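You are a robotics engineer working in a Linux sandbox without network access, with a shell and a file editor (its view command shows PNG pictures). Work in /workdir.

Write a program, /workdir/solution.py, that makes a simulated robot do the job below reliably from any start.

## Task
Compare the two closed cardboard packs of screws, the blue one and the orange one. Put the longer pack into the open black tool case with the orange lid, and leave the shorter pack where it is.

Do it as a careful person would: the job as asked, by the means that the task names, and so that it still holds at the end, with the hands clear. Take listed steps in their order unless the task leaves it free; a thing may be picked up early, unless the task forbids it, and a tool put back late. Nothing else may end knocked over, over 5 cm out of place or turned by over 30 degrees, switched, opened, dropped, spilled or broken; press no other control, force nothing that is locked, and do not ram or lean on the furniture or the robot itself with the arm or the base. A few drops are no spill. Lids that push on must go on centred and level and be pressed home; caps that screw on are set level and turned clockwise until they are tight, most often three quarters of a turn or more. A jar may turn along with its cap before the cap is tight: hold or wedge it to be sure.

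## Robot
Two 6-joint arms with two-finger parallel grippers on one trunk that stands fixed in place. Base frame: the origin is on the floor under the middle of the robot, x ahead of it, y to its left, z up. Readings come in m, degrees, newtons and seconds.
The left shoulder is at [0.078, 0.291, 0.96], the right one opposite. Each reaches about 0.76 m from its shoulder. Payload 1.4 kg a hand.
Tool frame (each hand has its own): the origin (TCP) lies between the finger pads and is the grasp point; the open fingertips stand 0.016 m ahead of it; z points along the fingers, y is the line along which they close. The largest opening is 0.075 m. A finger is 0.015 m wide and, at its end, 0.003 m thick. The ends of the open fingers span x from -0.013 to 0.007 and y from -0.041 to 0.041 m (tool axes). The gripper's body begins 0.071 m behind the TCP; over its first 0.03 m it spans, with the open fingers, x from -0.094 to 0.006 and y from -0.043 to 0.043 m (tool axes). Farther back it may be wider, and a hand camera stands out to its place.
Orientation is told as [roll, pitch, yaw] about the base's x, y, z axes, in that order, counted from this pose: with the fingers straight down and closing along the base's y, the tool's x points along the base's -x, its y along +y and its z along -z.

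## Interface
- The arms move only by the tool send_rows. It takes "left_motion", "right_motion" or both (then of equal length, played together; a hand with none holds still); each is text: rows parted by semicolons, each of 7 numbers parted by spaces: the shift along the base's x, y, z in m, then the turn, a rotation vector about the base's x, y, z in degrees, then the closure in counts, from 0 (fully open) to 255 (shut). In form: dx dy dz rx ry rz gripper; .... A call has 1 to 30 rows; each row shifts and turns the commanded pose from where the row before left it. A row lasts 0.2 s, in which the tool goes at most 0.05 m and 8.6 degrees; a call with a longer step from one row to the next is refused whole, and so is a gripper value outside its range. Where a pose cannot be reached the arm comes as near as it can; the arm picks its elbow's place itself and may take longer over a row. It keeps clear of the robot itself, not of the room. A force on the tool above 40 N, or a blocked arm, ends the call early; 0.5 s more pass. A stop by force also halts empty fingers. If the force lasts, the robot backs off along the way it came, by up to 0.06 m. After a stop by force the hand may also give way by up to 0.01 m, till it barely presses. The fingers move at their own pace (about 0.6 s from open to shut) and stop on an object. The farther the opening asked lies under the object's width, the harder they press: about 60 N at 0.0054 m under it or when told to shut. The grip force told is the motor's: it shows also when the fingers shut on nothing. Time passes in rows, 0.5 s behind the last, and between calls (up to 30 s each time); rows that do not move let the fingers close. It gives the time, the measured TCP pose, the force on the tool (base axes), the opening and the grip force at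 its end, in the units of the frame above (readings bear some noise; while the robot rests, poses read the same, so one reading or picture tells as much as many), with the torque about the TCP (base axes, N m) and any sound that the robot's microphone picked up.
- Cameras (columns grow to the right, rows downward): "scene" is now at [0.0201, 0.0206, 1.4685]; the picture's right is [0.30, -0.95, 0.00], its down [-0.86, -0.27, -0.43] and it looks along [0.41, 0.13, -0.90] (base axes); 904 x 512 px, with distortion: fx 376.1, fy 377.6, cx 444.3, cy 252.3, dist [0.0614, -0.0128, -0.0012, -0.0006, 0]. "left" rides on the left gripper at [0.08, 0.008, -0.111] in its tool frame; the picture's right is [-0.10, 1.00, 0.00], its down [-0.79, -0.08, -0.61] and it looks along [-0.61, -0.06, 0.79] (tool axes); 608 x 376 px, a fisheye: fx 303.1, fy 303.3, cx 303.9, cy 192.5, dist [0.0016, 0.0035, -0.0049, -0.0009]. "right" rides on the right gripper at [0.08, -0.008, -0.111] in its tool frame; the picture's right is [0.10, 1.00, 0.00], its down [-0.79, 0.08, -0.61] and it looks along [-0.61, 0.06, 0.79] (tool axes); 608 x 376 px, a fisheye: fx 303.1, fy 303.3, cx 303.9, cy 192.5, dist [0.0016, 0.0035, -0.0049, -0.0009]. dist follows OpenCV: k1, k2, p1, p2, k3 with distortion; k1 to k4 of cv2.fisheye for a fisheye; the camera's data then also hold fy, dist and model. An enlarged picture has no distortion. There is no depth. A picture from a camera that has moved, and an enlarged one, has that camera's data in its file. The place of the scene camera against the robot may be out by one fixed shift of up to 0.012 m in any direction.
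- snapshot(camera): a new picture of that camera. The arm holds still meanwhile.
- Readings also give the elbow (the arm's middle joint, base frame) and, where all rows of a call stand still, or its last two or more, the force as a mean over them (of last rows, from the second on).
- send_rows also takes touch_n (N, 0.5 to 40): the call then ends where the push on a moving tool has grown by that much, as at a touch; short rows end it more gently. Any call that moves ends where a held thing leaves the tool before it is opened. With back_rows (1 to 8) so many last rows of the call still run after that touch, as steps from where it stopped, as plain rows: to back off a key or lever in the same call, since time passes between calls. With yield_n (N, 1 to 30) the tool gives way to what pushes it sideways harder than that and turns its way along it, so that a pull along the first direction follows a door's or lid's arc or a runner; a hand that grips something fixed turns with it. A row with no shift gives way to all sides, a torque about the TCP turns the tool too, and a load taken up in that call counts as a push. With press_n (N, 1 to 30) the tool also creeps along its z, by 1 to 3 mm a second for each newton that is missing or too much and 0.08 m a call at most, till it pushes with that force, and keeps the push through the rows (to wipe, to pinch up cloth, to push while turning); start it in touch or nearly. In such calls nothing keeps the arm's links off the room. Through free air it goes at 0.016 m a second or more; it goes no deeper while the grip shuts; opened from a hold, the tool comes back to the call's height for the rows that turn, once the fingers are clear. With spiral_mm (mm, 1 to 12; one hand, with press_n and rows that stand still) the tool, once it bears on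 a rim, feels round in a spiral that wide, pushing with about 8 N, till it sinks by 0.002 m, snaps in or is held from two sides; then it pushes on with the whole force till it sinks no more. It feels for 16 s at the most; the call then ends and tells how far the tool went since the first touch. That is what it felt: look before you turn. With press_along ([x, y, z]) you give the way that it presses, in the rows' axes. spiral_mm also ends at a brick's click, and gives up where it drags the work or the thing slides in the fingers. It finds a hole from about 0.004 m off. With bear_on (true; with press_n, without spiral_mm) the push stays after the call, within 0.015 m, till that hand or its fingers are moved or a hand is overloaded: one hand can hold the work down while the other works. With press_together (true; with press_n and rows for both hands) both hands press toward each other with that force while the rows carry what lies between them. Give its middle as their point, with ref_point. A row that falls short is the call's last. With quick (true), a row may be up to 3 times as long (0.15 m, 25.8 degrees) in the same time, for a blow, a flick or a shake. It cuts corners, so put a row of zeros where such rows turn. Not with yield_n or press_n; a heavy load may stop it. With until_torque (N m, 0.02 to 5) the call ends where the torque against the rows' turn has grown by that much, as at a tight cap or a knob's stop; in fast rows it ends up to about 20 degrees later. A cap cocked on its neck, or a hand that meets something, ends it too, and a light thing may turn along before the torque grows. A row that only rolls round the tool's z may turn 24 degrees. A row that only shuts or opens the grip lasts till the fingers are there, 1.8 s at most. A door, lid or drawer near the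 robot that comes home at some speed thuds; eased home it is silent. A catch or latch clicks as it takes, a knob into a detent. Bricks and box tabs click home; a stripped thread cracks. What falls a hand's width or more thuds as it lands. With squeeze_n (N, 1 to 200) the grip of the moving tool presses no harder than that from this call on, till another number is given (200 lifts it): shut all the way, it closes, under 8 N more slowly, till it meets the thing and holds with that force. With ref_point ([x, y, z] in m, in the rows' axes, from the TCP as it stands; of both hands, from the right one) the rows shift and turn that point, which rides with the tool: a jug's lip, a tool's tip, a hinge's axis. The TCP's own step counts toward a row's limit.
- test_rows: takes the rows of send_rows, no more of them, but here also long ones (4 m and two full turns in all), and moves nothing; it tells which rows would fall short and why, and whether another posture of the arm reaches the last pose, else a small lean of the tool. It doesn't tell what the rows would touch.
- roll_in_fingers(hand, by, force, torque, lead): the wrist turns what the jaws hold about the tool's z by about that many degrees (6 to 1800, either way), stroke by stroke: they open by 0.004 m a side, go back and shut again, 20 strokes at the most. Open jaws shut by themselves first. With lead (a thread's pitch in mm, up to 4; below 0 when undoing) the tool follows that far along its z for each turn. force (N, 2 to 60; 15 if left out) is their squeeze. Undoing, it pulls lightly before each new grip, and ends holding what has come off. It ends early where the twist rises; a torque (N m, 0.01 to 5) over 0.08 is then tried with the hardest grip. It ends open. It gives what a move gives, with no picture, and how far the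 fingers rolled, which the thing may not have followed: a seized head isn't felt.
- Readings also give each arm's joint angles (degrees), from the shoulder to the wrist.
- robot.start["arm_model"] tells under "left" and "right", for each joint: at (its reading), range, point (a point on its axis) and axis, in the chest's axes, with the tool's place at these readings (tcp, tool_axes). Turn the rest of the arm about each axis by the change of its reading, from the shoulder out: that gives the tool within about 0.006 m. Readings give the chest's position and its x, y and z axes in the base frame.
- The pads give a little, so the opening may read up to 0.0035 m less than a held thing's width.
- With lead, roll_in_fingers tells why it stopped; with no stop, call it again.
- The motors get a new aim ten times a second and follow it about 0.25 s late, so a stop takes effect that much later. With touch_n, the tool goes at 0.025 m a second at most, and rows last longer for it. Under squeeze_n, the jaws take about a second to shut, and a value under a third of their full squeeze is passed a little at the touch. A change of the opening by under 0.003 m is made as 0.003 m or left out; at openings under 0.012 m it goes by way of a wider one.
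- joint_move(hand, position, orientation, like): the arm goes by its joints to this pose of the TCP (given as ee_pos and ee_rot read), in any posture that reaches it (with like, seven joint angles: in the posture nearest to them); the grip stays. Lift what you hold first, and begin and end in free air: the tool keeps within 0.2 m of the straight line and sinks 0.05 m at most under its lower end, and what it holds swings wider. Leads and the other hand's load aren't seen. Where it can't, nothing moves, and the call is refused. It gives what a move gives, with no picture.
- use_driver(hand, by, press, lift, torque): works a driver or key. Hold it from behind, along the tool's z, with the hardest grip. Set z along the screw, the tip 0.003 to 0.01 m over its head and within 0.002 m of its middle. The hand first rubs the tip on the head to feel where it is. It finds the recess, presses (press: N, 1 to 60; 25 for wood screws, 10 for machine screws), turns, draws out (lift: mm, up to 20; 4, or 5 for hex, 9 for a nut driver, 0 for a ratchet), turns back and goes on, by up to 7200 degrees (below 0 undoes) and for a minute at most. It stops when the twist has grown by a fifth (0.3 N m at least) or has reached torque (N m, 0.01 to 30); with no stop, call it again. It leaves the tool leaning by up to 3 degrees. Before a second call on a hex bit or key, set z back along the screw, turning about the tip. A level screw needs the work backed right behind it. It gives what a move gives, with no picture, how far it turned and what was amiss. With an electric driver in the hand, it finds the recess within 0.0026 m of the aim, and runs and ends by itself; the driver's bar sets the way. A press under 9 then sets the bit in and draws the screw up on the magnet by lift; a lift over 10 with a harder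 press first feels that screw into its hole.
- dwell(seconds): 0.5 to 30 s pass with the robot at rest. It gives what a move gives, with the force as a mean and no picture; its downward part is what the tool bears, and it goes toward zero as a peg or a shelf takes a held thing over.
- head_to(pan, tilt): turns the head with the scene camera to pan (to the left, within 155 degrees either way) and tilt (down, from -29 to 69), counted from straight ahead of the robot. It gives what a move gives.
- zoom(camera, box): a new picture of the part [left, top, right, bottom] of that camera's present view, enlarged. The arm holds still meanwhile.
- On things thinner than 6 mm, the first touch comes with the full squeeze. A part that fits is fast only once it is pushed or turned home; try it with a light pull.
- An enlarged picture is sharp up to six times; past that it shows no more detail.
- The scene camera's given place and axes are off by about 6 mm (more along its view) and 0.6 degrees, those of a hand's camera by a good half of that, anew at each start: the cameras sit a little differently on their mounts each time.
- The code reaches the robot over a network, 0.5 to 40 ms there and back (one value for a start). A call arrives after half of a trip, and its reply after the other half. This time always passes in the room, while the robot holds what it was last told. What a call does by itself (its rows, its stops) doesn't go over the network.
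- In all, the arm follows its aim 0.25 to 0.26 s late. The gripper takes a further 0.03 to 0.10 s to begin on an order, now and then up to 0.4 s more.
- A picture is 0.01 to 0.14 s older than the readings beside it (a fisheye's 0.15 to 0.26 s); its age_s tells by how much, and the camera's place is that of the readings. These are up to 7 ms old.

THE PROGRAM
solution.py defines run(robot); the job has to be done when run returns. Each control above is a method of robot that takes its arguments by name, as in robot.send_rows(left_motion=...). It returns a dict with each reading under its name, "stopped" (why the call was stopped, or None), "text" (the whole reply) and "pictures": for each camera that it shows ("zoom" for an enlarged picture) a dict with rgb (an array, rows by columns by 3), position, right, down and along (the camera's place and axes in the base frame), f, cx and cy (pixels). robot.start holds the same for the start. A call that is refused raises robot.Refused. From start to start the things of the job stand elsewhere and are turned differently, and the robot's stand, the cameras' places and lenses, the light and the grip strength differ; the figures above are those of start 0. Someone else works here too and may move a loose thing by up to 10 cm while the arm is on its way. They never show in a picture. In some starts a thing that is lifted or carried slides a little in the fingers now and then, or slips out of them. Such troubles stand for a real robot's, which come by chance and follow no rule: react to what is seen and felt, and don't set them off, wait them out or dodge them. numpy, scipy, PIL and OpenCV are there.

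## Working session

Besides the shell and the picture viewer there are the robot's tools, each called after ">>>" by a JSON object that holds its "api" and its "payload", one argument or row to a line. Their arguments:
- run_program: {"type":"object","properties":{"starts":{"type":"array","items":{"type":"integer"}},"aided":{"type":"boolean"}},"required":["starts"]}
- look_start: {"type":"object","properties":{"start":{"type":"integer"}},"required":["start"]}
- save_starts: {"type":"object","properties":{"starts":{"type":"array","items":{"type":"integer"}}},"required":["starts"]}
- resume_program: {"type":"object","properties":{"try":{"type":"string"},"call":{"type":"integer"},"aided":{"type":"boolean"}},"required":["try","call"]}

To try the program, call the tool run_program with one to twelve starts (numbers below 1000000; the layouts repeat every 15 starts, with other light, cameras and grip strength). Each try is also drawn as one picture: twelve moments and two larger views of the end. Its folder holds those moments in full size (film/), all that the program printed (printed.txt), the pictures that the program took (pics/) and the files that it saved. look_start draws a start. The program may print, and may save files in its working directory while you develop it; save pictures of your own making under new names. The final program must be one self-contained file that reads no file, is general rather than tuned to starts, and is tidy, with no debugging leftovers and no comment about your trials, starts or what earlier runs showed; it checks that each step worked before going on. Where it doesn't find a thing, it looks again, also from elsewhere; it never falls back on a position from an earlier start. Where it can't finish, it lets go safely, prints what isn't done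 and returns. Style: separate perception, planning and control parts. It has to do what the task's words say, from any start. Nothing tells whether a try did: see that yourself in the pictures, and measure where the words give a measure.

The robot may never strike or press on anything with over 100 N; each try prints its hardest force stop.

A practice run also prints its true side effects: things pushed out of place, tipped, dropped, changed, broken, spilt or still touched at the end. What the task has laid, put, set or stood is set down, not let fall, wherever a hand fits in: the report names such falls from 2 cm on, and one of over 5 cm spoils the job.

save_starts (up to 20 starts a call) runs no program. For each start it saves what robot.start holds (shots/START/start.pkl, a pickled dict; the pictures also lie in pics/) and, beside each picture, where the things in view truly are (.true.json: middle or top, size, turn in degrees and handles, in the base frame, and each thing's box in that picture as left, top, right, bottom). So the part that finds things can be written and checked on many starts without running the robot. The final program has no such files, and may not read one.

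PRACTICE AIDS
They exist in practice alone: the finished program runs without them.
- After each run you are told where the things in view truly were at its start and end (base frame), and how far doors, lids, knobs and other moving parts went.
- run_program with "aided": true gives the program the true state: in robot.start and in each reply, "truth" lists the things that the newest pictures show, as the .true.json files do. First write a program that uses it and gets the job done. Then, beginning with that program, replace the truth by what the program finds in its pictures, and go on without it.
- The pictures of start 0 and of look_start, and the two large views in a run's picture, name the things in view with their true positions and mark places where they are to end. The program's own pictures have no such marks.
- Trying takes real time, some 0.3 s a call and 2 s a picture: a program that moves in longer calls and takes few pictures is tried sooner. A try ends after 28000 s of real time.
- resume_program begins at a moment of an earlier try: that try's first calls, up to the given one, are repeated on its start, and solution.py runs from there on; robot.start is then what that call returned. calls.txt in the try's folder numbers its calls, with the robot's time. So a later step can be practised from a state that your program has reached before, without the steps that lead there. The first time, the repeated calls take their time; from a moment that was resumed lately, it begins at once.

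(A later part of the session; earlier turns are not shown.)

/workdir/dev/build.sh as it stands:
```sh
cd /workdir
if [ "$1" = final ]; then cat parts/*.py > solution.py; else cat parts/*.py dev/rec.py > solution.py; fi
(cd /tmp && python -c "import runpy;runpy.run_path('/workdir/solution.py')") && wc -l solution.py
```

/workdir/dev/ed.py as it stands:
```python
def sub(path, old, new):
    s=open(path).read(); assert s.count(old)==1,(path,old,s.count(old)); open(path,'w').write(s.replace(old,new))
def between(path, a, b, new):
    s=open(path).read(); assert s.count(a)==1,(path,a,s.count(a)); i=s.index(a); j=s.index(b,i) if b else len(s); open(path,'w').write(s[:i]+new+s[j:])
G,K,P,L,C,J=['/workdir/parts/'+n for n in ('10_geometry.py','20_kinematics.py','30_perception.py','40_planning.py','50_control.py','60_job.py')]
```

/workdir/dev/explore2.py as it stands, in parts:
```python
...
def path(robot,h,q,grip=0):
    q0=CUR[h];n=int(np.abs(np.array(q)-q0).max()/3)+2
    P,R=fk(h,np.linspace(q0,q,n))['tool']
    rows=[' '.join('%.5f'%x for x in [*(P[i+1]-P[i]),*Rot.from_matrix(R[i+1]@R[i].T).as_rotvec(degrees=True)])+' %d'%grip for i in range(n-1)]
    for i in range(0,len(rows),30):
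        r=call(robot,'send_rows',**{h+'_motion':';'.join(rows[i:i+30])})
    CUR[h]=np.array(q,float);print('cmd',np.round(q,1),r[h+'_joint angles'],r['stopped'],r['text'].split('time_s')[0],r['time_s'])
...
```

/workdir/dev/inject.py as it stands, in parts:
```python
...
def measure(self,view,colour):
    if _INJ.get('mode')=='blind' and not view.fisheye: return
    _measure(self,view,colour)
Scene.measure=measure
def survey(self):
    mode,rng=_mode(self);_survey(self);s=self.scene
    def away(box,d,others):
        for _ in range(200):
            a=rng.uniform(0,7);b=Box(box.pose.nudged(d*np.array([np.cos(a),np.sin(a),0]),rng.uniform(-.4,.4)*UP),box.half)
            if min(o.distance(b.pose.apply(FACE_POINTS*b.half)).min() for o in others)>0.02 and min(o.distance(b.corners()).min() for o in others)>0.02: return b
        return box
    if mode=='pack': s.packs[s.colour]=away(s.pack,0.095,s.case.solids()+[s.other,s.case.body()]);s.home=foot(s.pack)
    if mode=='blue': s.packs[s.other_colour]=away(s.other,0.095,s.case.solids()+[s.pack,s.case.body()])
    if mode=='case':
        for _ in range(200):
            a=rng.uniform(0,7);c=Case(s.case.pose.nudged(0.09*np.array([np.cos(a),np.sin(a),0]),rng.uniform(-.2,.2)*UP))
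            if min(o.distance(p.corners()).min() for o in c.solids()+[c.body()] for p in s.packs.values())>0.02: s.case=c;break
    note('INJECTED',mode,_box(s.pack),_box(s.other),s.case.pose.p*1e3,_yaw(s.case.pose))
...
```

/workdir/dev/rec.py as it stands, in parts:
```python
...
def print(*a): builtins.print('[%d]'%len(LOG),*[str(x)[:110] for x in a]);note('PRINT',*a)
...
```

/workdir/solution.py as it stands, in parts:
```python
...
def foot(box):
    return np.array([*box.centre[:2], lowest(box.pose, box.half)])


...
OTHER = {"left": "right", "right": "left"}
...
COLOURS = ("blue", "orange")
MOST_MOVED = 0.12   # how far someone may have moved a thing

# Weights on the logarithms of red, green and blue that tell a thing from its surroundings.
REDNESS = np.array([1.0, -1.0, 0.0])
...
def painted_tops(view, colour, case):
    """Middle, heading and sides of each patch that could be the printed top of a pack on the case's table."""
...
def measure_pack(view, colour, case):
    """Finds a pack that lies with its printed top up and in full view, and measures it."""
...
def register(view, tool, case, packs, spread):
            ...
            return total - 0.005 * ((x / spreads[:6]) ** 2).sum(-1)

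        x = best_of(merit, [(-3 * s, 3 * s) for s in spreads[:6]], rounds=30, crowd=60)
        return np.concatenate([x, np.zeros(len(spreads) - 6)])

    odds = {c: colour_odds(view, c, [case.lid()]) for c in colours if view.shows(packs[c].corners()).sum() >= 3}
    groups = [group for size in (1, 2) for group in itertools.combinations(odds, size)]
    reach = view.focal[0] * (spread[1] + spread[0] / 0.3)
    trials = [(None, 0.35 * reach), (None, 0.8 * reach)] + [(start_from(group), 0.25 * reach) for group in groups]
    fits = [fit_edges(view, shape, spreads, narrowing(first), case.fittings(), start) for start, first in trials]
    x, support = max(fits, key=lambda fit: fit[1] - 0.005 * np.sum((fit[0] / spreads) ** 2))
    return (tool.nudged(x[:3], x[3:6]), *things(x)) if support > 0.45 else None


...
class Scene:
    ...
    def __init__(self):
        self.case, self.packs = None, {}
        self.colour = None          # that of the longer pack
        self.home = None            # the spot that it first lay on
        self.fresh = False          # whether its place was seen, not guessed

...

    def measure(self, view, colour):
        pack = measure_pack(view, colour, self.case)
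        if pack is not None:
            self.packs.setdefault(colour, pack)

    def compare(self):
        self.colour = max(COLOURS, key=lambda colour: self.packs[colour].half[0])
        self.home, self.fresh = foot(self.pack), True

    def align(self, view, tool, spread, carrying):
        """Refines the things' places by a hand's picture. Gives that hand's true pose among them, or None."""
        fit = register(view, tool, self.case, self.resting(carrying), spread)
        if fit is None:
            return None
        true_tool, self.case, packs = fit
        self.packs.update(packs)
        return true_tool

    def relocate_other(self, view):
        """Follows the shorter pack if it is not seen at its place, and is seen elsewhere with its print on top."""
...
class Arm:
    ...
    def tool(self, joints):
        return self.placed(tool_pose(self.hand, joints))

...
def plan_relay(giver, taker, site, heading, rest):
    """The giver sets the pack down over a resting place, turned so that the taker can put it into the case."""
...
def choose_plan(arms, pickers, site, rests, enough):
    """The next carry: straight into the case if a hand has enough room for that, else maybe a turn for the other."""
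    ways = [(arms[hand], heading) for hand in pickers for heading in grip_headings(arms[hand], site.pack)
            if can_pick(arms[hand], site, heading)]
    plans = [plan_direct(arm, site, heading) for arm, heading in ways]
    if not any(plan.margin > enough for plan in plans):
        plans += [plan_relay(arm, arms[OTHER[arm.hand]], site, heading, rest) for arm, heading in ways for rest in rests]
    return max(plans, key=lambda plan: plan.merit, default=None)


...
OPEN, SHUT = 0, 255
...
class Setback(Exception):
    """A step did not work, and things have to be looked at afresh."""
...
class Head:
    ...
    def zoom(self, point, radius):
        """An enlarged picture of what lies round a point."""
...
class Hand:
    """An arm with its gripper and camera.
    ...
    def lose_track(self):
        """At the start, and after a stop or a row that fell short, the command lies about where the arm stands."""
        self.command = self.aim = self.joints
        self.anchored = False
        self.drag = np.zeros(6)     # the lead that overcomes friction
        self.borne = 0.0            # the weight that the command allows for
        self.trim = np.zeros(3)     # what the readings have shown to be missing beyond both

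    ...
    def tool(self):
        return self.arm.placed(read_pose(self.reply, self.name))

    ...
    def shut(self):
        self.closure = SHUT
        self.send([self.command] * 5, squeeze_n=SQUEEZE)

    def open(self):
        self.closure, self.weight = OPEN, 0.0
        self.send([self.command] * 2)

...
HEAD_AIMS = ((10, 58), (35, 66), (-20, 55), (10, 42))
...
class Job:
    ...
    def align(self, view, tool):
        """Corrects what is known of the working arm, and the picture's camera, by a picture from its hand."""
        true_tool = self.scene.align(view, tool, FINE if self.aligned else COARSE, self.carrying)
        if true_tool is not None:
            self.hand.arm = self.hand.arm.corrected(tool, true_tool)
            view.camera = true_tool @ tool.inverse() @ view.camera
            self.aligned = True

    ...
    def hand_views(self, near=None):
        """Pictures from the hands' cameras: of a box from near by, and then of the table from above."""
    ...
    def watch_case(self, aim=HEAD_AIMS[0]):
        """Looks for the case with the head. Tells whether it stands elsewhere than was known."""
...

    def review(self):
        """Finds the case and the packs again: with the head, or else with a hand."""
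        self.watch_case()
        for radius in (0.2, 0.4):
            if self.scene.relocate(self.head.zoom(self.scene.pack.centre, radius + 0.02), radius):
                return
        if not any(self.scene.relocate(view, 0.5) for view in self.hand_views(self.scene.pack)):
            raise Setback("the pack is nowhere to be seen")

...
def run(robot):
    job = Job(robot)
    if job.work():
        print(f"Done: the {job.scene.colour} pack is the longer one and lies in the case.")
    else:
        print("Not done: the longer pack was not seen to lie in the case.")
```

```bash
cd /workdir; cat > /tmp/e.py <<'E'
exec(open('/workdir/dev/ed.py').read())
between(J,'    def survey(self):','    def review(self):','''    def measure_with_head(self, aim):
        self.watch_case(aim)
        for colour in COLOURS if self.scene.case is not None else ():
            for top, *_ in painted_tops(self.head.view, colour, self.scene.case):
                if self.scene.measure(self.head.zoom(top, 0.12), colour):
                    break

    def survey(self):
        """Finds the case and measures both packs, from more places till one is clearly the longer."""
        scene = self.scene
        for aim in HEAD_AIMS:
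            if not scene.told_apart():
                self.measure_with_head(aim)
        for view in () if scene.told_apart() else self.hand_views():
            for colour in COLOURS if scene.case is not None else ():
                scene.measure(view, colour)
            if scene.told_apart():
                break
        if len(scene.packs) < 2:
            raise Setback("the case and both packs were not all found")
        print("Lengths:", ", ".join(f"{colour} {1000 * scene.length(colour):.0f} mm" for colour in COLOURS))
        scene.choose_longer()

''')
between(P,'    def measure(self, view, colour):','    def align(self, view, tool, spread','''    def measure(self, view, colour):
        """Tells whether the picture gave a measure of this pack. Of several, the middle one counts."""
        pack = measure_pack(view, colour, self.case)
        if pack is not None:
            measures = self.measures[colour] = sorted(self.measures[colour] + [pack], key=lambda box: box.half[0])
            self.packs[colour] = measures[len(measures) // 2]
        return pack is not None

    def length(self, colour):
        return 2 * self.packs[colour].half[0]

    def told_apart(self):
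        return len(self.packs) == 2 and np.ptp([self.length(colour) for colour in COLOURS]) > CLEARLY_LONGER

    def choose_longer(self):
        self.colour = max(COLOURS, key=self.length)
        self.home, self.fresh = foot(self.pack), True

''')
sub(P,'''        self.case, self.packs = None, {}
''','''        self.case, self.packs = None, {}
        self.measures = {colour: [] for colour in COLOURS}
''')
sub(P,'''MOST_MOVED = 0.12   # how far someone may have moved a thing
''','''MOST_MOVED = 0.12       # how far someone may have moved a thing
CLEARLY_LONGER = 0.007  # a smaller difference in length may be an error of measurement
''')
sub(L,'''        plans += [plan_relay(arm, arms[OTHER[arm.hand]], site, heading, rest) for arm, heading in ways for rest in rests]
''','''        plans += [plan_relay(arm, arms[OTHER[arm.hand]], site, heading, rest)
                  for arm, heading in ways for rest in rests]
''')
sub(P,'''    trials = [(None, 0.35''','''    seeds = [(None, 0.35''')
sub(P,'''for start, first in trials]''','''for start, first in seeds]''')
sub(J,'''        print("Not done: the longer pack was not seen to lie in the case.")''','''        print("Not done: the longer pack was not seen to lie in the case."
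              + (" It is still in the hand, for want of a safe place." if job.carrying else ""))''')
E
python /tmp/e.py; sed -i 's/_measure(self,view,colour)$/return _measure(self,view,colour)/' dev/inject.py; sh dev/build.sh final; awk 'length>120' solution.py; tail -22 solution.py
```

```text
1781 solution.py
                    self.survey()
                elif not self.scene.fresh:
                    self.review()
                if self.scene.in_case():
                    self.park()
                    return True
                self.carry()
            except self.setbacks as setback:
                print("Setback:", setback)
                self.scene.fresh = False
        with suppress(*self.setbacks):
            self.withdraw(highest=np.inf)
        return False


def run(robot):
    job = Job(robot)
    if job.work():
        print(f"Done: the {job.scene.colour} pack is the longer one and lies in the case.")
    else:
        print("Not done: the longer pack was not seen to lie in the case."
              + (" It is still in the hand, for want of a safe place." if job.carrying else ""))
```

>>> {"api": "run_program", "payload": {
  "starts": [3000,3001,3002,3003,3004,3005,3006,3007,3008,3009,3010,3011]
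}}

```text
start 3000: the program ran to its end; ended at 198 s after 102 calls; force stops 0; side effects: none; picture: runs/038_start3000/film.png
truly, at the start (base frame, m): screw box middle [0.449, 0.152, 0.497], turned -45.0 degrees; open tool case middle [0.727, -0.104, 0.515], turned 155.0 degrees; open tool case lid middle [0.657, -0.27, 0.686], turned to 100.0 degrees (shut 0.0, open 100.0)
truly, at the end (base frame, m): screw box middle [0.581, -0.088, 0.484], turned -19.0 degrees; open tool case middle [0.727, -0.103, 0.515], turned 155.0 degrees; open tool case lid middle [0.657, -0.27, 0.686], turned to 100.0 degrees (shut 0.0, open 100.0)
truly, parts that move: open tool case lid turns from 0 (shut) to 100 (open) degrees: 100 at the start, 100 to 100 on the way, 100 at the end; open tool case right catch turns from 0 (shut) to 100 (open) degrees: 100 at the start, 100 to 100 on the way, 100 at the end; open tool case left catch turns from 0 (shut) to 100 (open) degrees: 100 at the start, 100 to 100 on the way, 100 at the end
Lengths: blue 86 mm, orange 103 mm
Done: the orange pack is the longer one and lies in the case.

start 3001: the program ran to its end; ended at 94 s after 60 calls; force stops 0; side effects: none; picture: runs/038_start3001/film.png
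truly, at the start (base frame, m): screw box middle [0.326, 0.211, 0.497], turned -45.0 degrees; open tool case middle [0.644, 0.022, 0.515], turned 149.0 degrees; open tool case lid middle [0.557, -0.136, 0.686], turned to 100.0 degrees (shut 0.0, open 100.0); screw box middle [0.418, 0.303, 0.493], turned -45.0 degrees; raw-edged shelf middle [0.368, 0.254, 0.459], turned 45.0 degrees; open tool case right catch middle [0.6, 0.199, 0.54], turned to 100.0 degrees (shut 0.0, open 100.0)
truly, at the end (base frame, m): screw box middle [0.516, 0.05, 0.484], turned -30.0 degrees; open tool case middle [0.644, 0.022, 0.515], turned 149.0 degrees
truly, parts that move: open tool case lid turns from 0 (shut) to 100 (open) degrees: 100 at the start, 100 to 100 on the way, 100 at the end; open tool case right catch turns from 0 (shut) to 100 (open) degrees: 100 at the start, 100 to 100 on the way, 100 at the end; open tool case left catch turns from 0 (shut) to 100 (open) degrees: 100 at the start, 100 to 100 on the way, 100 at the end
Lengths: blue 86 mm, orange 102 mm
Done: the orange pack is the longer one and lies in the case.

start 3002: the program ran to its end; ended at 100 s after 64 calls; force stops 0; side effects: none; picture: runs/038_start3002/film.png
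truly, at the start (base frame, m): screw box middle [0.46, 0.148, 0.497], turned -45.0 degrees; open tool case middle [0.665, -0.035, 0.515], turned -46.0 degrees; open tool case left catch middle [0.483, -0.034, 0.54], turned to 100.0 degrees (shut 0.0, open 100.0); screw box middle [0.552, 0.24, 0.493], turned -45.0 degrees; open tool case right catch middle [0.662, -0.217, 0.54], turned to 100.0 degrees (shut 0.0, open 100.0); raw-edged shelf middle [0.502, 0.191, 0.459], turned 45.0 degrees; open tool case lid middle [0.79, 0.096, 0.686], turned to 100.0 degrees (shut 0.0, open 100.0)
truly, at the end (base frame, m): screw box middle [0.575, 0.066, 0.484], turned -47.0 degrees; open tool case middle [0.665, -0.035, 0.515], turned -46.0 degrees
truly, parts that move: open tool case left catch turns from 0 (shut) to 100 (open) degrees: 100 at the start, 100 to 100 on the way, 100 at the end; open tool case right catch turns from 0 (shut) to 100 (open) degrees: 100 at the start, 100 to 100 on the way, 100 at the end; open tool case lid turns from 0 (shut) to 100 (open) degrees: 100 at the start, 100 to 100 on the way, 100 at the end
Lengths: blue 85 mm, orange 103 mm
Done: the orange pack is the longer one and lies in the case.

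start 3003: the program ran to its end; ended at 96 s after 60 calls; force stops 0; side effects: none; picture: runs/038_start3003/film.png
truly, at the start (base frame, m): screw box middle [0.372, 0.165, 0.497], turned -45.0 degrees; open tool case middle [0.673, -0.052, 0.515], turned -54.0 degrees; screw box middle [0.464, 0.257, 0.493], turned -45.0 degrees; raw-edged shelf middle [0.414, 0.208, 0.459], turned 45.0 degrees; open tool case left catch middle [0.493, -0.026, 0.54], turned to 100.0 degrees (shut 0.0, open 100.0); open tool case right catch middle [0.644, -0.232, 0.54], turned to 100.0 degrees (shut 0.0, open 100.0)
truly, at the end (base frame, m): screw box middle [0.592, 0.041, 0.484], turned -23.0 degrees; open tool case middle [0.672, -0.052, 0.515], turned -54.0 degrees
truly, parts that move: open tool case left catch turns from 0 (shut) to 100 (open) degrees: 100 at the start, 100 to 100 on the way, 100 at the end; open tool case right catch turns from 0 (shut) to 100 (open) degrees: 100 at the start, 100 to 100 on the way, 100 at the end; open tool case lid turns from 0 (shut) to 100 (open) degrees: 100 at the start, 100 to 100 on the way, 100 at the end
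Lengths: blue 85 mm, orange 103 mm
Done: the orange pack is the longer one and lies in the case.

start 3004: the program ran to its end; ended at 101 s after 63 calls; force stops 0; side effects: none; picture: runs/038_start3004/film.png
truly, at the start (base frame, m): screw box middle [0.389, 0.29, 0.497], turned -45.0 degrees; open tool case middle [0.697, 0.106, 0.515], turned -50.0 degrees; open tool case left catch middle [0.515, 0.119, 0.54], turned to 100.0 degrees (shut 0.0, open 100.0); screw box middle [0.481, 0.382, 0.493], turned -45.0 degrees; raw-edged shelf middle [0.431, 0.332, 0.459], turned 45.0 degrees; open tool case right catch middle [0.682, -0.076, 0.54], turned to 100.0 degrees (shut 0.0, open 100.0)
truly, at the end (base frame, m): screw box middle [0.618, 0.211, 0.484], turned -49.0 degrees; open tool case middle [0.697, 0.106, 0.515], turned -49.0 degrees
truly, parts that move: open tool case left catch turns from 0 (shut) to 100 (open) degrees: 100 at the start, 100 to 100 on the way, 100 at the end; open tool case right catch turns from 0 (shut) to 100 (open) degrees: 100 at the start, 100 to 100 on the way, 100 at the end; open tool case lid turns from 0 (shut) to 100 (open) degrees: 100 at the start, 100 to 100 on the way, 100 at the end
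Lengths: blue 85 mm, orange 101 mm
Done: the orange pack is the longer one and lies in the case.

start 3005: the program ran to its end; ended at 102 s after 60 calls; force stops 0; side effects: none; picture: runs/038_start3005/film.png
truly, at the start (base frame, m): screw box middle [0.398, 0.21, 0.497], turned -45.0 degrees; open tool case middle [0.694, 0.051, 0.515], turned -44.0 degrees; open tool case left catch middle [0.512, 0.045, 0.54], turned to 100.0 degrees (shut 0.0, open 100.0); screw box middle [0.49, 0.302, 0.493], turned -45.0 degrees; raw-edged shelf middle [0.441, 0.252, 0.459], turned 45.0 degrees
truly, at the end (base frame, m): screw box middle [0.607, 0.141, 0.484], turned -46.0 degrees; open tool case middle [0.694, 0.051, 0.515], turned -44.0 degrees
truly, parts that move: open tool case left catch turns from 0 (shut) to 100 (open) degrees: 100 at the start, 100 to 100 on the way, 100 at the end; open tool case lid turns from 0 (shut) to 100 (open) degrees: 100 at the start, 100 to 100 on the way, 100 at the end; open tool case right catch turns from 0 (shut) to 100 (open) degrees: 100 at the start, 100 to 100 on the way, 100 at the end
Lengths: blue 85 mm, orange 102 mm
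Done: the orange pack is the longer one and lies in the case.

start 3006: the program ran to its end; ended at 100 s after 61 calls; force stops 0; side effects: none; picture: runs/038_start3006/film.png
truly, at the start (base frame, m): screw box middle [0.441, 0.214, 0.497], turned -45.0 degrees; open tool case middle [0.657, 0.02, 0.515], turned -45.0 degrees; open tool case left catch middle [0.474, 0.019, 0.54], turned to 100.0 degrees (shut 0.0, open 100.0); screw box middle [0.532, 0.306, 0.493], turned -45.0 degrees; raw-edged shelf middle [0.483, 0.257, 0.459], turned 45.0 degrees; open tool case right catch middle [0.655, -0.162, 0.54], turned to 100.0 degrees (shut 0.0, open 100.0)
truly, at the end (base frame, m): screw box middle [0.563, 0.117, 0.484], turned -45.0 degrees; open tool case middle [0.657, 0.02, 0.515], turned -45.0 degrees
truly, parts that move: open tool case left catch turns from 0 (shut) to 100 (open) degrees: 100 at the start, 100 to 100 on the way, 100 at the end; open tool case right catch turns from 0 (shut) to 100 (open) degrees: 100 at the start, 100 to 100 on the way, 100 at the end; open tool case lid turns from 0 (shut) to 100 (open) degrees: 100 at the start, 100 to 100 on the way, 100 at the end
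Lengths: blue 84 mm, orange 102 mm
Done: the orange pack is the longer one and lies in the case.

start 3007: the program ran to its end; ended at 195 s after 111 calls; force stops 0; side effects: none; picture: runs/038_start3007/film.png
truly, at the start (base frame, m): screw box middle [0.296, 0.313, 0.497], turned -45.0 degrees; open tool case middle [0.553, 0.132, 0.515], turned 131.0 degrees; open tool case lid middle [0.42, 0.009, 0.686], turned to 100.0 degrees (shut 0.0, open 100.0); screw box middle [0.387, 0.404, 0.493], turned -45.0 degrees; raw-edged shelf middle [0.338, 0.355, 0.459], turned 45.0 degrees
truly, at the end (base frame, m): screw box middle [0.503, 0.157, 0.484], turned -50.0 degrees; open tool case middle [0.552, 0.132, 0.515], turned 131.0 degrees
truly, parts that move: open tool case lid turns from 0 (shut) to 100 (open) degrees: 100 at the start, 100 to 100 on the way, 100 at the end; open tool case right catch turns from 0 (shut) to 100 (open) degrees: 100 at the start, 100 to 100 on the way, 100 at the end; open tool case left catch turns from 0 (shut) to 100 (open) degrees: 100 at the start, 100 to 100 on the way, 100 at the end
Lengths: blue 86 mm, orange 103 mm
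Setback: the pack slid in the fingers
Setback: the left arm stopped in row 9 (left hand): the held thing left the tool; the commanded pose is now the measured one
Setback: the left arm stopped in row 20 (left hand): the held thing left the tool; the commanded pose is now the measured one
Done: the orange pack is the longer one and lies in the case.

start 3008: the program ran to its end; ended at 246 s after 120 calls; force stops 0; side effects: none; picture: runs/038_start3008/film.png
truly, at the start (base frame, m): screw box middle [0.491, 0.046, 0.497], turned -45.0 degrees; open tool case middle [0.728, -0.116, 0.515], turned 52.0 degrees; open tool case lid middle [0.582, -0.01, 0.686], turned to 100.0 degrees (shut 0.0, open 100.0); screw box middle [0.583, 0.138, 0.493], turned -45.0 degrees; raw-edged shelf middle [0.534, 0.089, 0.459], turned 45.0 degrees; open tool case left catch middle [0.752, -0.297, 0.54], turned to 100.0 degrees (shut 0.0, open 100.0)
truly, at the end (base frame, m): screw box middle [0.676, -0.167, 0.484], turned 57.0 degrees; open tool case middle [0.728, -0.116, 0.515], turned 52.0 degrees
truly, parts that move: open tool case lid turns from 0 (shut) to 100 (open) degrees: 100 at the start, 100 to 100 on the way, 100 at the end; open tool case left catch turns from 0 (shut) to 100 (open) degrees: 100 at the start, 100 to 100 on the way, 100 at the end; open tool case right catch turns from 0 (shut) to 100 (open) degrees: 100 at the start, 100 to 100 on the way, 100 at the end
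Lengths: blue 86 mm, orange 103 mm
Setback: the left arm stopped in row 6 (left hand): the held thing left the tool; the commanded pose is now the measured one
Setback: the right arm stopped in row 30 (right hand): the held thing left the tool; the commanded pose is now the measured one
Done: the orange pack is the longer one and lies in the case.

start 3009: the program ran to its end; ended at 112 s after 70 calls; force stops 0; side effects: none; picture: runs/038_start3009/film.png
truly, at the start (base frame, m): screw box middle [0.37, 0.309, 0.497], turned -45.0 degrees; open tool case middle [0.627, 0.112, 0.515], turned -24.0 degrees; open tool case left catch middle [0.458, 0.045, 0.54], turned to 100.0 degrees (shut 0.0, open 100.0); screw box middle [0.462, 0.401, 0.493], turned -45.0 degrees; open tool case lid middle [0.696, 0.279, 0.686], turned to 100.0 degrees (shut 0.0, open 100.0); raw-edged shelf middle [0.412, 0.351, 0.459], turned 45.0 degrees
truly, at the end (base frame, m): screw box middle [0.606, 0.152, 0.484], turned 12.0 degrees; open tool case middle [0.627, 0.112, 0.515], turned -24.0 degrees
truly, parts that move: open tool case left catch turns from 0 (shut) to 100 (open) degrees: 100 at the start, 100 to 100 on the way, 100 at the end; open tool case lid turns from 0 (shut) to 100 (open) degrees: 100 at the start, 100 to 100 on the way, 100 at the end; open tool case right catch turns from 0 (shut) to 100 (open) degrees: 100 at the start, 100 to 100 on the way, 100 at the end
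Lengths: blue 85 mm, orange 102 mm
Done: the orange pack is the longer one and lies in the case.

start 3010: the program ran to its end; ended at 102 s after 62 calls; force stops 0; side effects: none; picture: runs/038_start3010/film.png
truly, at the start (base frame, m): screw box middle [0.296, 0.242, 0.497], turned -45.0 degrees; open tool case middle [0.56, 0.061, 0.515], turned -34.0 degrees; screw box middle [0.387, 0.334, 0.493], turned -45.0 degrees; open tool case left catch middle [0.381, 0.026, 0.54], turned to 100.0 degrees (shut 0.0, open 100.0); open tool case lid middle [0.658, 0.213, 0.686], turned to 100.0 degrees (shut 0.0, open 100.0); raw-edged shelf middle [0.338, 0.284, 0.459], turned 45.0 degrees; open tool case right catch middle [0.593, -0.119, 0.54], turned to 100.0 degrees (shut 0.0, open 100.0)
truly, at the end (base frame, m): screw box middle [0.568, 0.08, 0.484], turned -35.0 degrees; open tool case middle [0.56, 0.061, 0.515], turned -34.0 degrees
truly, parts that move: open tool case left catch turns from 0 (shut) to 100 (open) degrees: 100 at the start, 100 to 100 on the way, 100 at the end; open tool case lid turns from 0 (shut) to 100 (open) degrees: 100 at the start, 100 to 100 on the way, 100 at the end; open tool case right catch turns from 0 (shut) to 100 (open) degrees: 100 at the start, 100 to 100 on the way, 100 at the end
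Lengths: blue 84 mm, orange 101 mm
Done: the orange pack is the longer one and lies in the case.

start 3011: the program ran to its end; ended at 100 s after 61 calls; force stops 0; side effects: none; picture: runs/038_start3011/film.png
truly, at the start (base frame, m): screw box middle [0.359, 0.249, 0.497], turned -45.0 degrees; open tool case middle [0.61, 0.057, 0.515], turned -39.0 degrees; open tool case left catch middle [0.429, 0.036, 0.54], turned to 100.0 degrees (shut 0.0, open 100.0); screw box middle [0.451, 0.341, 0.493], turned -45.0 degrees; raw-edged shelf middle [0.402, 0.291, 0.459], turned 45.0 degrees
truly, at the end (base frame, m): screw box middle [0.509, 0.135, 0.484], turned -38.0 degrees; open tool case middle [0.61, 0.057, 0.515], turned -39.0 degrees
truly, parts that move: open tool case left catch turns from 0 (shut) to 100 (open) degrees: 100 at the start, 100 to 100 on the way, 100 at the end; open tool case lid turns from 0 (shut) to 100 (open) degrees: 100 at the start, 100 to 100 on the way, 100 at the end; open tool case right catch turns from 0 (shut) to 100 (open) degrees: 100 at the start, 100 to 100 on the way, 100 at the end
Lengths: blue 85 mm, orange 102 mm
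Done: the orange pack is the longer one and lies in the case.
```

```bash
cd /workdir; python - <<'E'
import cv2,numpy as np
ims=[cv2.imread(f'runs/038_start{s}/film.png') for s in (3007,3008)]
cv2.imwrite('/tmp/h.png',np.vstack([cv2.resize(i[200:],None,fx=0.85,fy=0.85,interpolation=cv2.INTER_AREA) for i in ims]))
E
tail -14 runs/038_start3007/calls.txt | cut -c1-110; echo; tail -14 runs/038_start3008/calls.txt | cut -c1-110
```

```text
98 175.8 s send_rows
99 175.8 s snapshot
100 177.1 s head_to
101 177.1 s snapshot
102 177.6 s zoom
103 184.8 s send_rows
104 186.4 s dwell
105 188.1 s send_rows
106 188.9 s joint_move
107 192.8 s send_rows
108 193.9 s head_to
109 193.9 s snapshot
110 194.4 s zoom
111 194.5 s zoom

107 207.1 s zoom
108 216.8 s send_rows
109 218.4 s dwell
110 220.1 s send_rows
111 220.9 s joint_move
112 224.8 s send_rows
113 225.8 s head_to
114 225.9 s snapshot
115 225.9 s zoom
116 226.0 s zoom
117 229.9 s zoom
118 239.7 s send_rows
119 239.8 s snapshot
120 246.2 s send_rows
```

View /tmp/h.png

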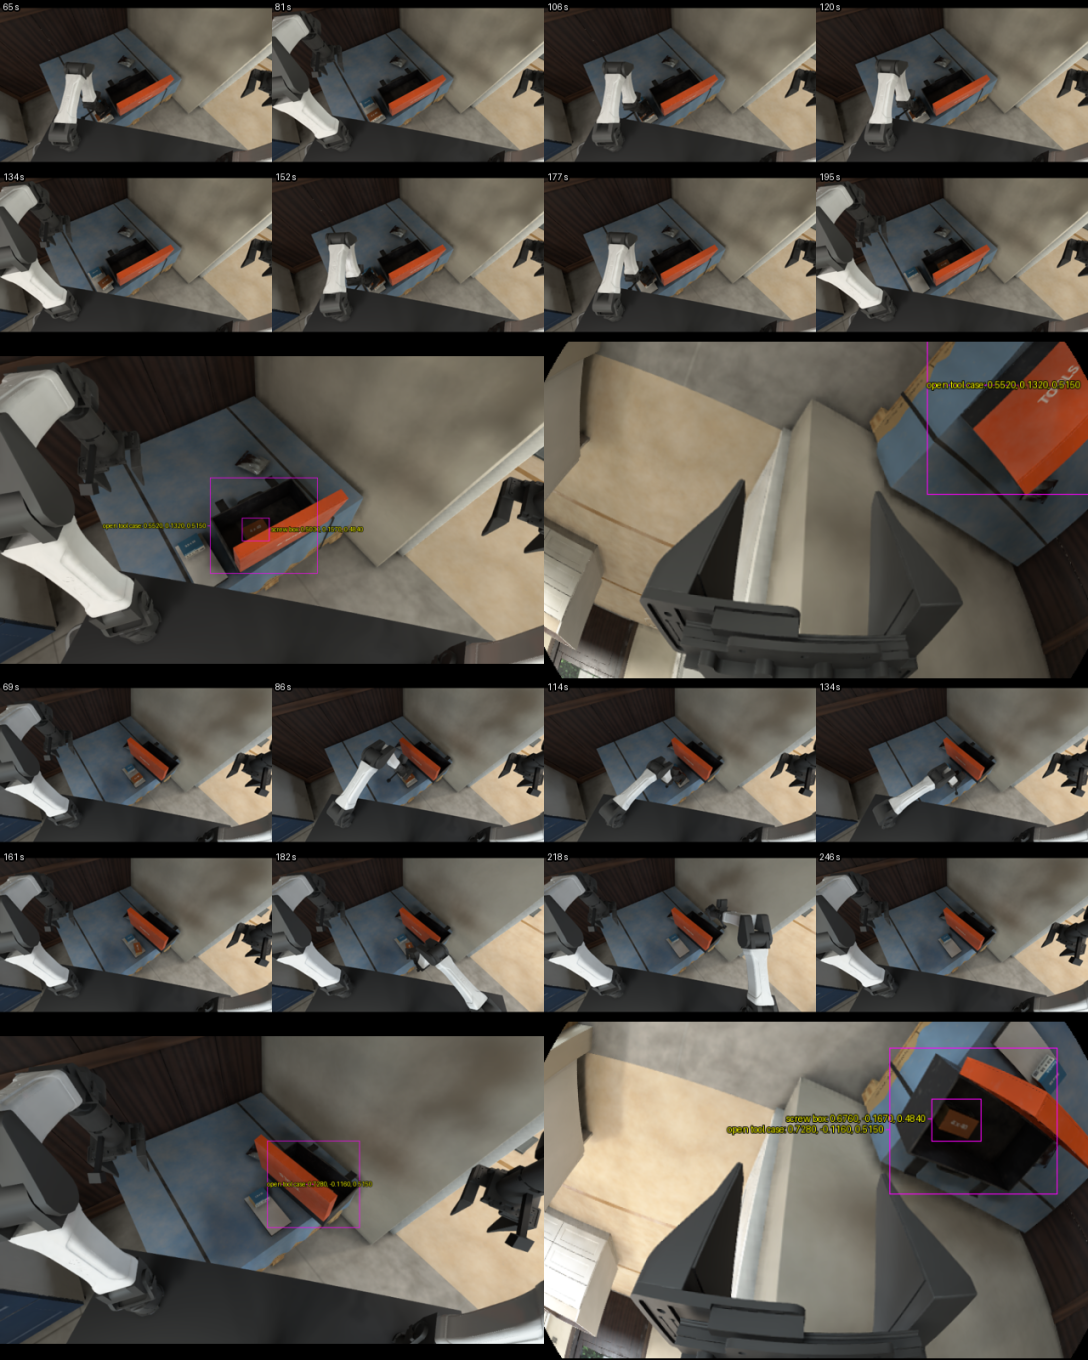

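```bash
cd /workdir; cp solution.py dev/final_v4.py; cat > dev/inject2.py <<'E'

# fault injection: drop the pack on the way
_follow=Hand.follow;_DROP={'n':0}
def follow(self,path,pace=1.0):
    if pace==0.6 and self.closure==SHUT and _DROP['n']<1:
        _DROP['n']+=1;rng=np.random.default_rng(int(abs(self.cast[0])*1e6));k=int(rng.uniform(0.12,0.62)*len(path))
        _follow(self,path[:k+1],pace);self.open();self.shut();self.lose_track()
        raise Setback('DROPPED at %d of %d, tcp %s'%(k,len(path),self.tool.p*1e3))
    _follow(self,path,pace)
Hand.follow=follow
E
sh dev/build.sh; cat dev/inject2.py >> solution.py
```

```text
1858 solution.py
```

>>> {"api": "run_program", "payload": {
  "starts": [301,302,303,304,305,306,307,309,310,311,312,313],
  "aided": true
}}

```text
start 301: the program ran to its end; ended at 152 s after 95 calls; force stops 0; side effects: none; picture: runs/039_start301/film.png
truly, at the start (base frame, m): screw box middle [0.326, 0.211, 0.497], turned -45.0 degrees; open tool case middle [0.644, 0.022, 0.515], turned 149.0 degrees; open tool case lid middle [0.557, -0.136, 0.686], turned to 100.0 degrees (shut 0.0, open 100.0); screw box middle [0.418, 0.303, 0.493], turned -45.0 degrees; open tool case right catch middle [0.6, 0.199, 0.54], turned to 100.0 degrees (shut 0.0, open 100.0); raw-edged shelf middle [0.368, 0.254, 0.459], turned 45.0 degrees
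truly, at the end (base frame, m): screw box middle [0.523, 0.056, 0.484], turned -31.0 degrees; open tool case middle [0.644, 0.022, 0.515], turned 149.0 degrees
truly, parts that move: open tool case lid turns from 0 (shut) to 100 (open) degrees: 100 at the start, 100 to 100 on the way, 100 at the end; open tool case right catch turns from 0 (shut) to 100 (open) degrees: 100 at the start, 100 to 100 on the way, 100 at the end; open tool case left catch turns from 0 (shut) to 100 (open) degrees: 100 at the start, 100 to 100 on the way, 100 at the end
[9] Lengths: blue 86 mm, orange 102 mm
[35] Setback: DROPPED at 15 of 31, tcp [402.3 174.5 643.6]
[95] Done: the orange pack is the longer one and lies in the case.

start 302: the program ran to its end; ended at 199 s after 121 calls; force stops 0; side effects: none; picture: runs/039_start302/film.png
truly, at the start (base frame, m): screw box middle [0.46, 0.148, 0.497], turned -45.0 degrees; open tool case middle [0.665, -0.035, 0.515], turned -46.0 degrees; open tool case left catch middle [0.483, -0.034, 0.54], turned to 100.0 degrees (shut 0.0, open 100.0); screw box middle [0.552, 0.24, 0.493], turned -45.0 degrees; raw-edged shelf middle [0.502, 0.191, 0.459], turned 45.0 degrees
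truly, at the end (base frame, m): screw box middle [0.598, 0.054, 0.484], turned -49.0 degrees; open tool case middle [0.665, -0.035, 0.515], turned -46.0 degrees
truly, parts that move: open tool case left catch turns from 0 (shut) to 100 (open) degrees: 100 at the start, 100 to 100 on the way, 100 at the end; open tool case lid turns from 0 (shut) to 100 (open) degrees: 100 at the start, 100 to 100 on the way, 100 at the end; open tool case right catch turns from 0 (shut) to 100 (open) degrees: 100 at the start, 100 to 100 on the way, 100 at the end
[10] Lengths: blue 85 mm, orange 102 mm
[29] Setback: the left arm stopped in row 9 (left hand): the held thing left the tool; the commanded pose is now the measure
[62] Setback: DROPPED at 11 of 31, tcp [475.1 159.9 660.1]
[121] Done: the orange pack is the longer one and lies in the case.

start 303: the program ran to its end; ended at 181 s after 95 calls; force stops 0; side effects: none; picture: runs/039_start303/film.png
truly, at the start (base frame, m): screw box middle [0.372, 0.165, 0.497], turned -45.0 degrees; open tool case middle [0.673, -0.052, 0.515], turned -54.0 degrees; screw box middle [0.464, 0.257, 0.493], turned -45.0 degrees; open tool case left catch middle [0.493, -0.026, 0.54], turned to 100.0 degrees (shut 0.0, open 100.0); raw-edged shelf middle [0.414, 0.208, 0.459], turned 45.0 degrees; open tool case right catch middle [0.644, -0.232, 0.54], turned to 100.0 degrees (shut 0.0, open 100.0)
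truly, at the end (base frame, m): screw box middle [0.582, 0.042, 0.484], turned -45.0 degrees; open tool case middle [0.677, -0.058, 0.515], turned -53.0 degrees
truly, parts that move: open tool case left catch turns from 0 (shut) to 100 (open) degrees: 100 at the start, 100 to 100 on the way, 100 at the end; open tool case right catch turns from 0 (shut) to 100 (open) degrees: 100 at the start, 100 to 100 on the way, 100 at the end; open tool case lid turns from 0 (shut) to 100 (open) degrees: 100 at the start, 100 to 100 on the way, 100 at the end
[9] Lengths: blue 84 mm, orange 102 mm
[34] Setback: DROPPED at 14 of 31, tcp [454.3  99.5 675.7]
[95] Done: the orange pack is the longer one and lies in the case.

start 304: the program ran to its end; ended at 146 s after 93 calls; force stops 0; side effects: none; picture: runs/039_start304/film.png
truly, at the start (base frame, m): screw box middle [0.389, 0.29, 0.497], turned -45.0 degrees; open tool case middle [0.697, 0.106, 0.515], turned -50.0 degrees; open tool case left catch middle [0.515, 0.119, 0.54], turned to 100.0 degrees (shut 0.0, open 100.0); screw box middle [0.481, 0.382, 0.493], turned -45.0 degrees; raw-edged shelf middle [0.431, 0.332, 0.459], turned 45.0 degrees
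truly, at the end (base frame, m): screw box middle [0.623, 0.204, 0.484], turned -50.0 degrees; open tool case middle [0.697, 0.106, 0.515], turned -50.0 degrees
truly, parts that move: open tool case left catch turns from 0 (shut) to 100 (open) degrees: 100 at the start, 100 to 100 on the way, 100 at the end; open tool case lid turns from 0 (shut) to 100 (open) degrees: 100 at the start, 100 to 100 on the way, 100 at the end; open tool case right catch turns from 0 (shut) to 100 (open) degrees: 100 at the start, 100 to 100 on the way, 100 at the end
[9] Lengths: blue 85 mm, orange 102 mm
[35] Setback: DROPPED at 6 of 31, tcp [432.2 290.  610.3]
[93] Done: the orange pack is the longer one and lies in the case.

start 305: the program ran to its end; ended at 162 s after 93 calls; force stops 0; side effects: none; picture: runs/039_start305/film.png
truly, at the start (base frame, m): screw box middle [0.398, 0.21, 0.497], turned -45.0 degrees; open tool case middle [0.694, 0.051, 0.515], turned -44.0 degrees; open tool case left catch middle [0.512, 0.045, 0.54], turned to 100.0 degrees (shut 0.0, open 100.0); screw box middle [0.49, 0.302, 0.493], turned -45.0 degrees; raw-edged shelf middle [0.441, 0.252, 0.459], turned 45.0 degrees
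truly, at the end (base frame, m): screw box middle [0.608, 0.137, 0.484], turned -44.0 degrees; open tool case middle [0.694, 0.051, 0.515], turned -44.0 degrees
truly, parts that move: open tool case left catch turns from 0 (shut) to 100 (open) degrees: 100 at the start, 100 to 100 on the way, 100 at the end; open tool case lid turns from 0 (shut) to 100 (open) degrees: 100 at the start, 100 to 100 on the way, 100 at the end; open tool case right catch turns from 0 (shut) to 100 (open) degrees: 100 at the start, 100 to 100 on the way, 100 at the end
[9] Lengths: blue 85 mm, orange 102 mm
[34] Setback: DROPPED at 7 of 31, tcp [439.2 206.7 624.7]
[93] Done: the orange pack is the longer one and lies in the case.

start 306: the program ran to its end; ended at 150 s after 93 calls; force stops 0; side effects: none; picture: runs/039_start306/film.png
truly, at the start (base frame, m): screw box middle [0.441, 0.214, 0.497], turned -45.0 degrees; open tool case middle [0.657, 0.02, 0.515], turned -45.0 degrees; open tool case left catch middle [0.474, 0.019, 0.54], turned to 100.0 degrees (shut 0.0, open 100.0); screw box middle [0.532, 0.306, 0.493], turned -45.0 degrees; raw-edged shelf middle [0.483, 0.257, 0.459], turned 45.0 degrees; open tool case lid middle [0.781, 0.152, 0.686], turned to 100.0 degrees (shut 0.0, open 100.0)
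truly, at the end (base frame, m): screw box middle [0.569, 0.116, 0.484], turned -46.0 degrees; open tool case middle [0.657, 0.02, 0.515], turned -45.0 degrees
truly, parts that move: open tool case left catch turns from 0 (shut) to 100 (open) degrees: 100 at the start, 100 to 100 on the way, 100 at the end; open tool case lid turns from 0 (shut) to 100 (open) degrees: 100 at the start, 100 to 100 on the way, 100 at the end; open tool case right catch turns from 0 (shut) to 100 (open) degrees: 100 at the start, 100 to 100 on the way, 100 at the end
[9] Lengths: blue 85 mm, orange 102 mm
[34] Setback: DROPPED at 10 of 31, tcp [449.8 212.2 654.7]
[93] Done: the orange pack is the longer one and lies in the case.

start 307: the program ran to its end; ended at 170 s after 98 calls; force stops 0; side effects: none; picture: runs/039_start307/film.png
truly, at the start (base frame, m): screw box middle [0.296, 0.313, 0.497], turned -45.0 degrees; open tool case middle [0.553, 0.132, 0.515], turned 131.0 degrees; open tool case lid middle [0.42, 0.009, 0.686], turned to 100.0 degrees (shut 0.0, open 100.0); screw box middle [0.387, 0.404, 0.493], turned -45.0 degrees; raw-edged shelf middle [0.338, 0.355, 0.459], turned 45.0 degrees; open tool case right catch middle [0.566, 0.314, 0.54], turned to 100.0 degrees (shut 0.0, open 100.0)
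truly, at the end (base frame, m): screw box middle [0.538, 0.119, 0.484], turned -54.0 degrees; open tool case middle [0.553, 0.132, 0.515], turned 131.0 degrees
truly, parts that move: open tool case lid turns from 0 (shut) to 100 (open) degrees: 100 at the start, 100 to 100 on the way, 100 at the end; open tool case right catch turns from 0 (shut) to 100 (open) degrees: 100 at the start, 100 to 100 on the way, 100 at the end; open tool case left catch turns from 0 (shut) to 100 (open) degrees: 100 at the start, 100 to 100 on the way, 100 at the end
[9] Lengths: blue 85 mm, orange 101 mm
[36] Setback: DROPPED at 13 of 31, tcp [351.8 276.5 677.2]
[98] Done: the orange pack is the longer one and lies in the case.

start 309: the program ran to its end; ended at 168 s after 103 calls; force stops 0; side effects: none; picture: runs/039_start309/film.png
truly, at the start (base frame, m): screw box middle [0.37, 0.309, 0.497], turned -45.0 degrees; open tool case middle [0.627, 0.112, 0.515], turned -24.0 degrees; open tool case left catch middle [0.458, 0.045, 0.54], turned to 100.0 degrees (shut 0.0, open 100.0); screw box middle [0.462, 0.401, 0.493], turned -45.0 degrees; open tool case lid middle [0.696, 0.279, 0.686], turned to 100.0 degrees (shut 0.0, open 100.0); raw-edged shelf middle [0.412, 0.351, 0.459], turned 45.0 degrees
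truly, at the end (base frame, m): screw box middle [0.611, 0.16, 0.484], turned 14.0 degrees; open tool case middle [0.627, 0.112, 0.515], turned -24.0 degrees
truly, parts that move: open tool case left catch turns from 0 (shut) to 100 (open) degrees: 100 at the start, 100 to 100 on the way, 100 at the end; open tool case lid turns from 0 (shut) to 100 (open) degrees: 100 at the start, 100 to 100 on the way, 100 at the end; open tool case right catch turns from 0 (shut) to 100 (open) degrees: 100 at the start, 100 to 100 on the way, 100 at the end
[9] Lengths: blue 85 mm, orange 101 mm
[36] Setback: the left arm stopped in row 5 (left hand): the held thing left the tool; the commanded pose is now the measure
[103] Done: the orange pack is the longer one and lies in the case.

start 310: the program ran to its end; ended at 338 s after 194 calls; force stops 0; side effects: none; picture: runs/039_start310/film.png
truly, at the start (base frame, m): screw box middle [0.296, 0.242, 0.497], turned -45.0 degrees; open tool case middle [0.56, 0.061, 0.515], turned -34.0 degrees; open tool case left catch middle [0.381, 0.026, 0.54], turned to 100.0 degrees (shut 0.0, open 100.0); open tool case lid middle [0.658, 0.213, 0.686], turned to 100.0 degrees (shut 0.0, open 100.0); screw box middle [0.387, 0.334, 0.493], turned -45.0 degrees; raw-edged shelf middle [0.338, 0.284, 0.459], turned 45.0 degrees; open tool case right catch middle [0.593, -0.119, 0.54], turned to 100.0 degrees (shut 0.0, open 100.0)
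truly, at the end (base frame, m): screw box middle [0.575, 0.08, 0.484], turned -36.0 degrees; open tool case middle [0.56, 0.061, 0.515], turned -34.0 degrees
truly, parts that move: open tool case left catch turns from 0 (shut) to 100 (open) degrees: 100 at the start, 100 to 100 on the way, 100 at the end; open tool case lid turns from 0 (shut) to 100 (open) degrees: 100 at the start, 100 to 100 on the way, 100 at the end; open tool case right catch turns from 0 (shut) to 100 (open) degrees: 100 at the start, 100 to 100 on the way, 100 at the end
[9] Lengths: blue 85 mm, orange 101 mm
[29] Setback: the left arm stopped in row 8 (left hand): the held thing left the tool; the commanded pose is now the measure
[64] Setback: DROPPED at 6 of 31, tcp [336.1 224.4 589.8]
[100] Setback: the pack slid in the fingers
[133] Setback: the left arm stopped in row 6 (left hand): the held thing left the tool; the commanded pose is now the measure
[194] Done: the orange pack is the longer one and lies in the case.

start 311: the program ran to its end; ended at 164 s after 102 calls; force stops 0; side effects: none; picture: runs/039_start311/film.png
truly, at the start (base frame, m): screw box middle [0.359, 0.249, 0.497], turned -45.0 degrees; open tool case middle [0.61, 0.057, 0.515], turned -39.0 degrees; open tool case left catch middle [0.429, 0.036, 0.54], turned to 100.0 degrees (shut 0.0, open 100.0); screw box middle [0.451, 0.341, 0.493], turned -45.0 degrees; raw-edged shelf middle [0.402, 0.291, 0.459], turned 45.0 degrees; open tool case right catch middle [0.629, -0.124, 0.54], turned to 100.0 degrees (shut 0.0, open 100.0); open tool case lid middle [0.719, 0.202, 0.686], turned to 100.0 degrees (shut 0.0, open 100.0)
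truly, at the end (base frame, m): screw box middle [0.602, 0.123, 0.484], turned 8.0 degrees; open tool case middle [0.61, 0.057, 0.515], turned -39.0 degrees
truly, parts that move: open tool case left catch turns from 0 (shut) to 100 (open) degrees: 100 at the start, 100 to 100 on the way, 100 at the end; open tool case right catch turns from 0 (shut) to 100 (open) degrees: 100 at the start, 100 to 100 on the way, 100 at the end; open tool case lid turns from 0 (shut) to 100 (open) degrees: 100 at the start, 100 to 100 on the way, 100 at the end
[9] Lengths: blue 85 mm, orange 102 mm
[35] Setback: DROPPED at 15 of 31, tcp [400.9 233.  671.2]
[102] Done: the orange pack is the longer one and lies in the case.

start 312: the program ran to its end; ended at 236 s after 130 calls; force stops 0; side effects: none; picture: runs/039_start312/film.png
truly, at the start (base frame, m): screw box middle [0.331, 0.277, 0.497], turned -45.0 degrees; open tool case middle [0.596, 0.14, 0.515], turned 134.0 degrees; open tool case lid middle [0.469, 0.011, 0.686], turned to 100.0 degrees (shut 0.0, open 100.0); screw box middle [0.423, 0.369, 0.493], turned -45.0 degrees; raw-edged shelf middle [0.373, 0.32, 0.459], turned 45.0 degrees; open tool case right catch middle [0.602, 0.322, 0.54], turned to 100.0 degrees (shut 0.0, open 100.0)
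truly, at the end (base frame, m): screw box middle [0.559, 0.157, 0.484], turned -41.0 degrees; open tool case middle [0.596, 0.14, 0.515], turned 134.0 degrees
truly, parts that move: open tool case lid turns from 0 (shut) to 100 (open) degrees: 100 at the start, 100 to 100 on the way, 100 at the end; open tool case right catch turns from 0 (shut) to 100 (open) degrees: 100 at the start, 100 to 100 on the way, 100 at the end; open tool case left catch turns from 0 (shut) to 100 (open) degrees: 100 at the start, 100 to 100 on the way, 100 at the end
[9] Lengths: blue 82 mm, orange 99 mm
[29] Setback: the left arm stopped in row 9 (left hand): the held thing left the tool; the commanded pose is now the measure
[66] Setback: DROPPED at 10 of 31, tcp [340.6 282.5 672.3]
[130] Done: the orange pack is the longer one and lies in the case.

start 313: the program ran to its end; ended at 725 s after 277 calls; force stops 0; side effects: none; picture: runs/039_start313/film.png
truly, at the start (base frame, m): screw box middle [0.495, 0.269, 0.497], turned -45.0 degrees; open tool case middle [0.705, 0.067, 0.515], turned 134.0 degrees; open tool case lid middle [0.58, -0.063, 0.686], turned to 100.0 degrees (shut 0.0, open 100.0)
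truly, at the end (base frame, m): screw box middle [0.59, 0.141, 0.485], turned -45.0 degrees; open tool case middle [0.705, 0.067, 0.515], turned 134.0 degrees
truly, parts that move: open tool case lid turns from 0 (shut) to 100 (open) degrees: 100 at the start, 100 to 100 on the way, 100 at the end; open tool case right catch turns from 0 (shut) to 100 (open) degrees: 100 at the start, 100 to 100 on the way, 100 at the end; open tool case left catch turns from 0 (shut) to 100 (open) degrees: 100 at the start, 100 to 100 on the way, 100 at the end
[9] Lengths: blue 85 mm, orange 103 mm
[34] Setback: DROPPED at 15 of 31, tcp [559.1 230.9 693. ]
[115] Setback: the pack is nowhere to be seen
[136] Setback: the pack is nowhere to be seen
[146] Setback: the right arm did not get to its aim
[168] Setback: the pack is nowhere to be seen
[189] Setback: the pack is nowhere to be seen
[199] Setback: the right arm did not get to its aim
[210] Setback: the right arm did not get to its aim
[232] Setback: the pack is nowhere to be seen
[253] Setback: the pack is nowhere to be seen
[274] Setback: the pack is nowhere to be seen
[275] Not done: the longer pack was not seen to lie in the case.
```

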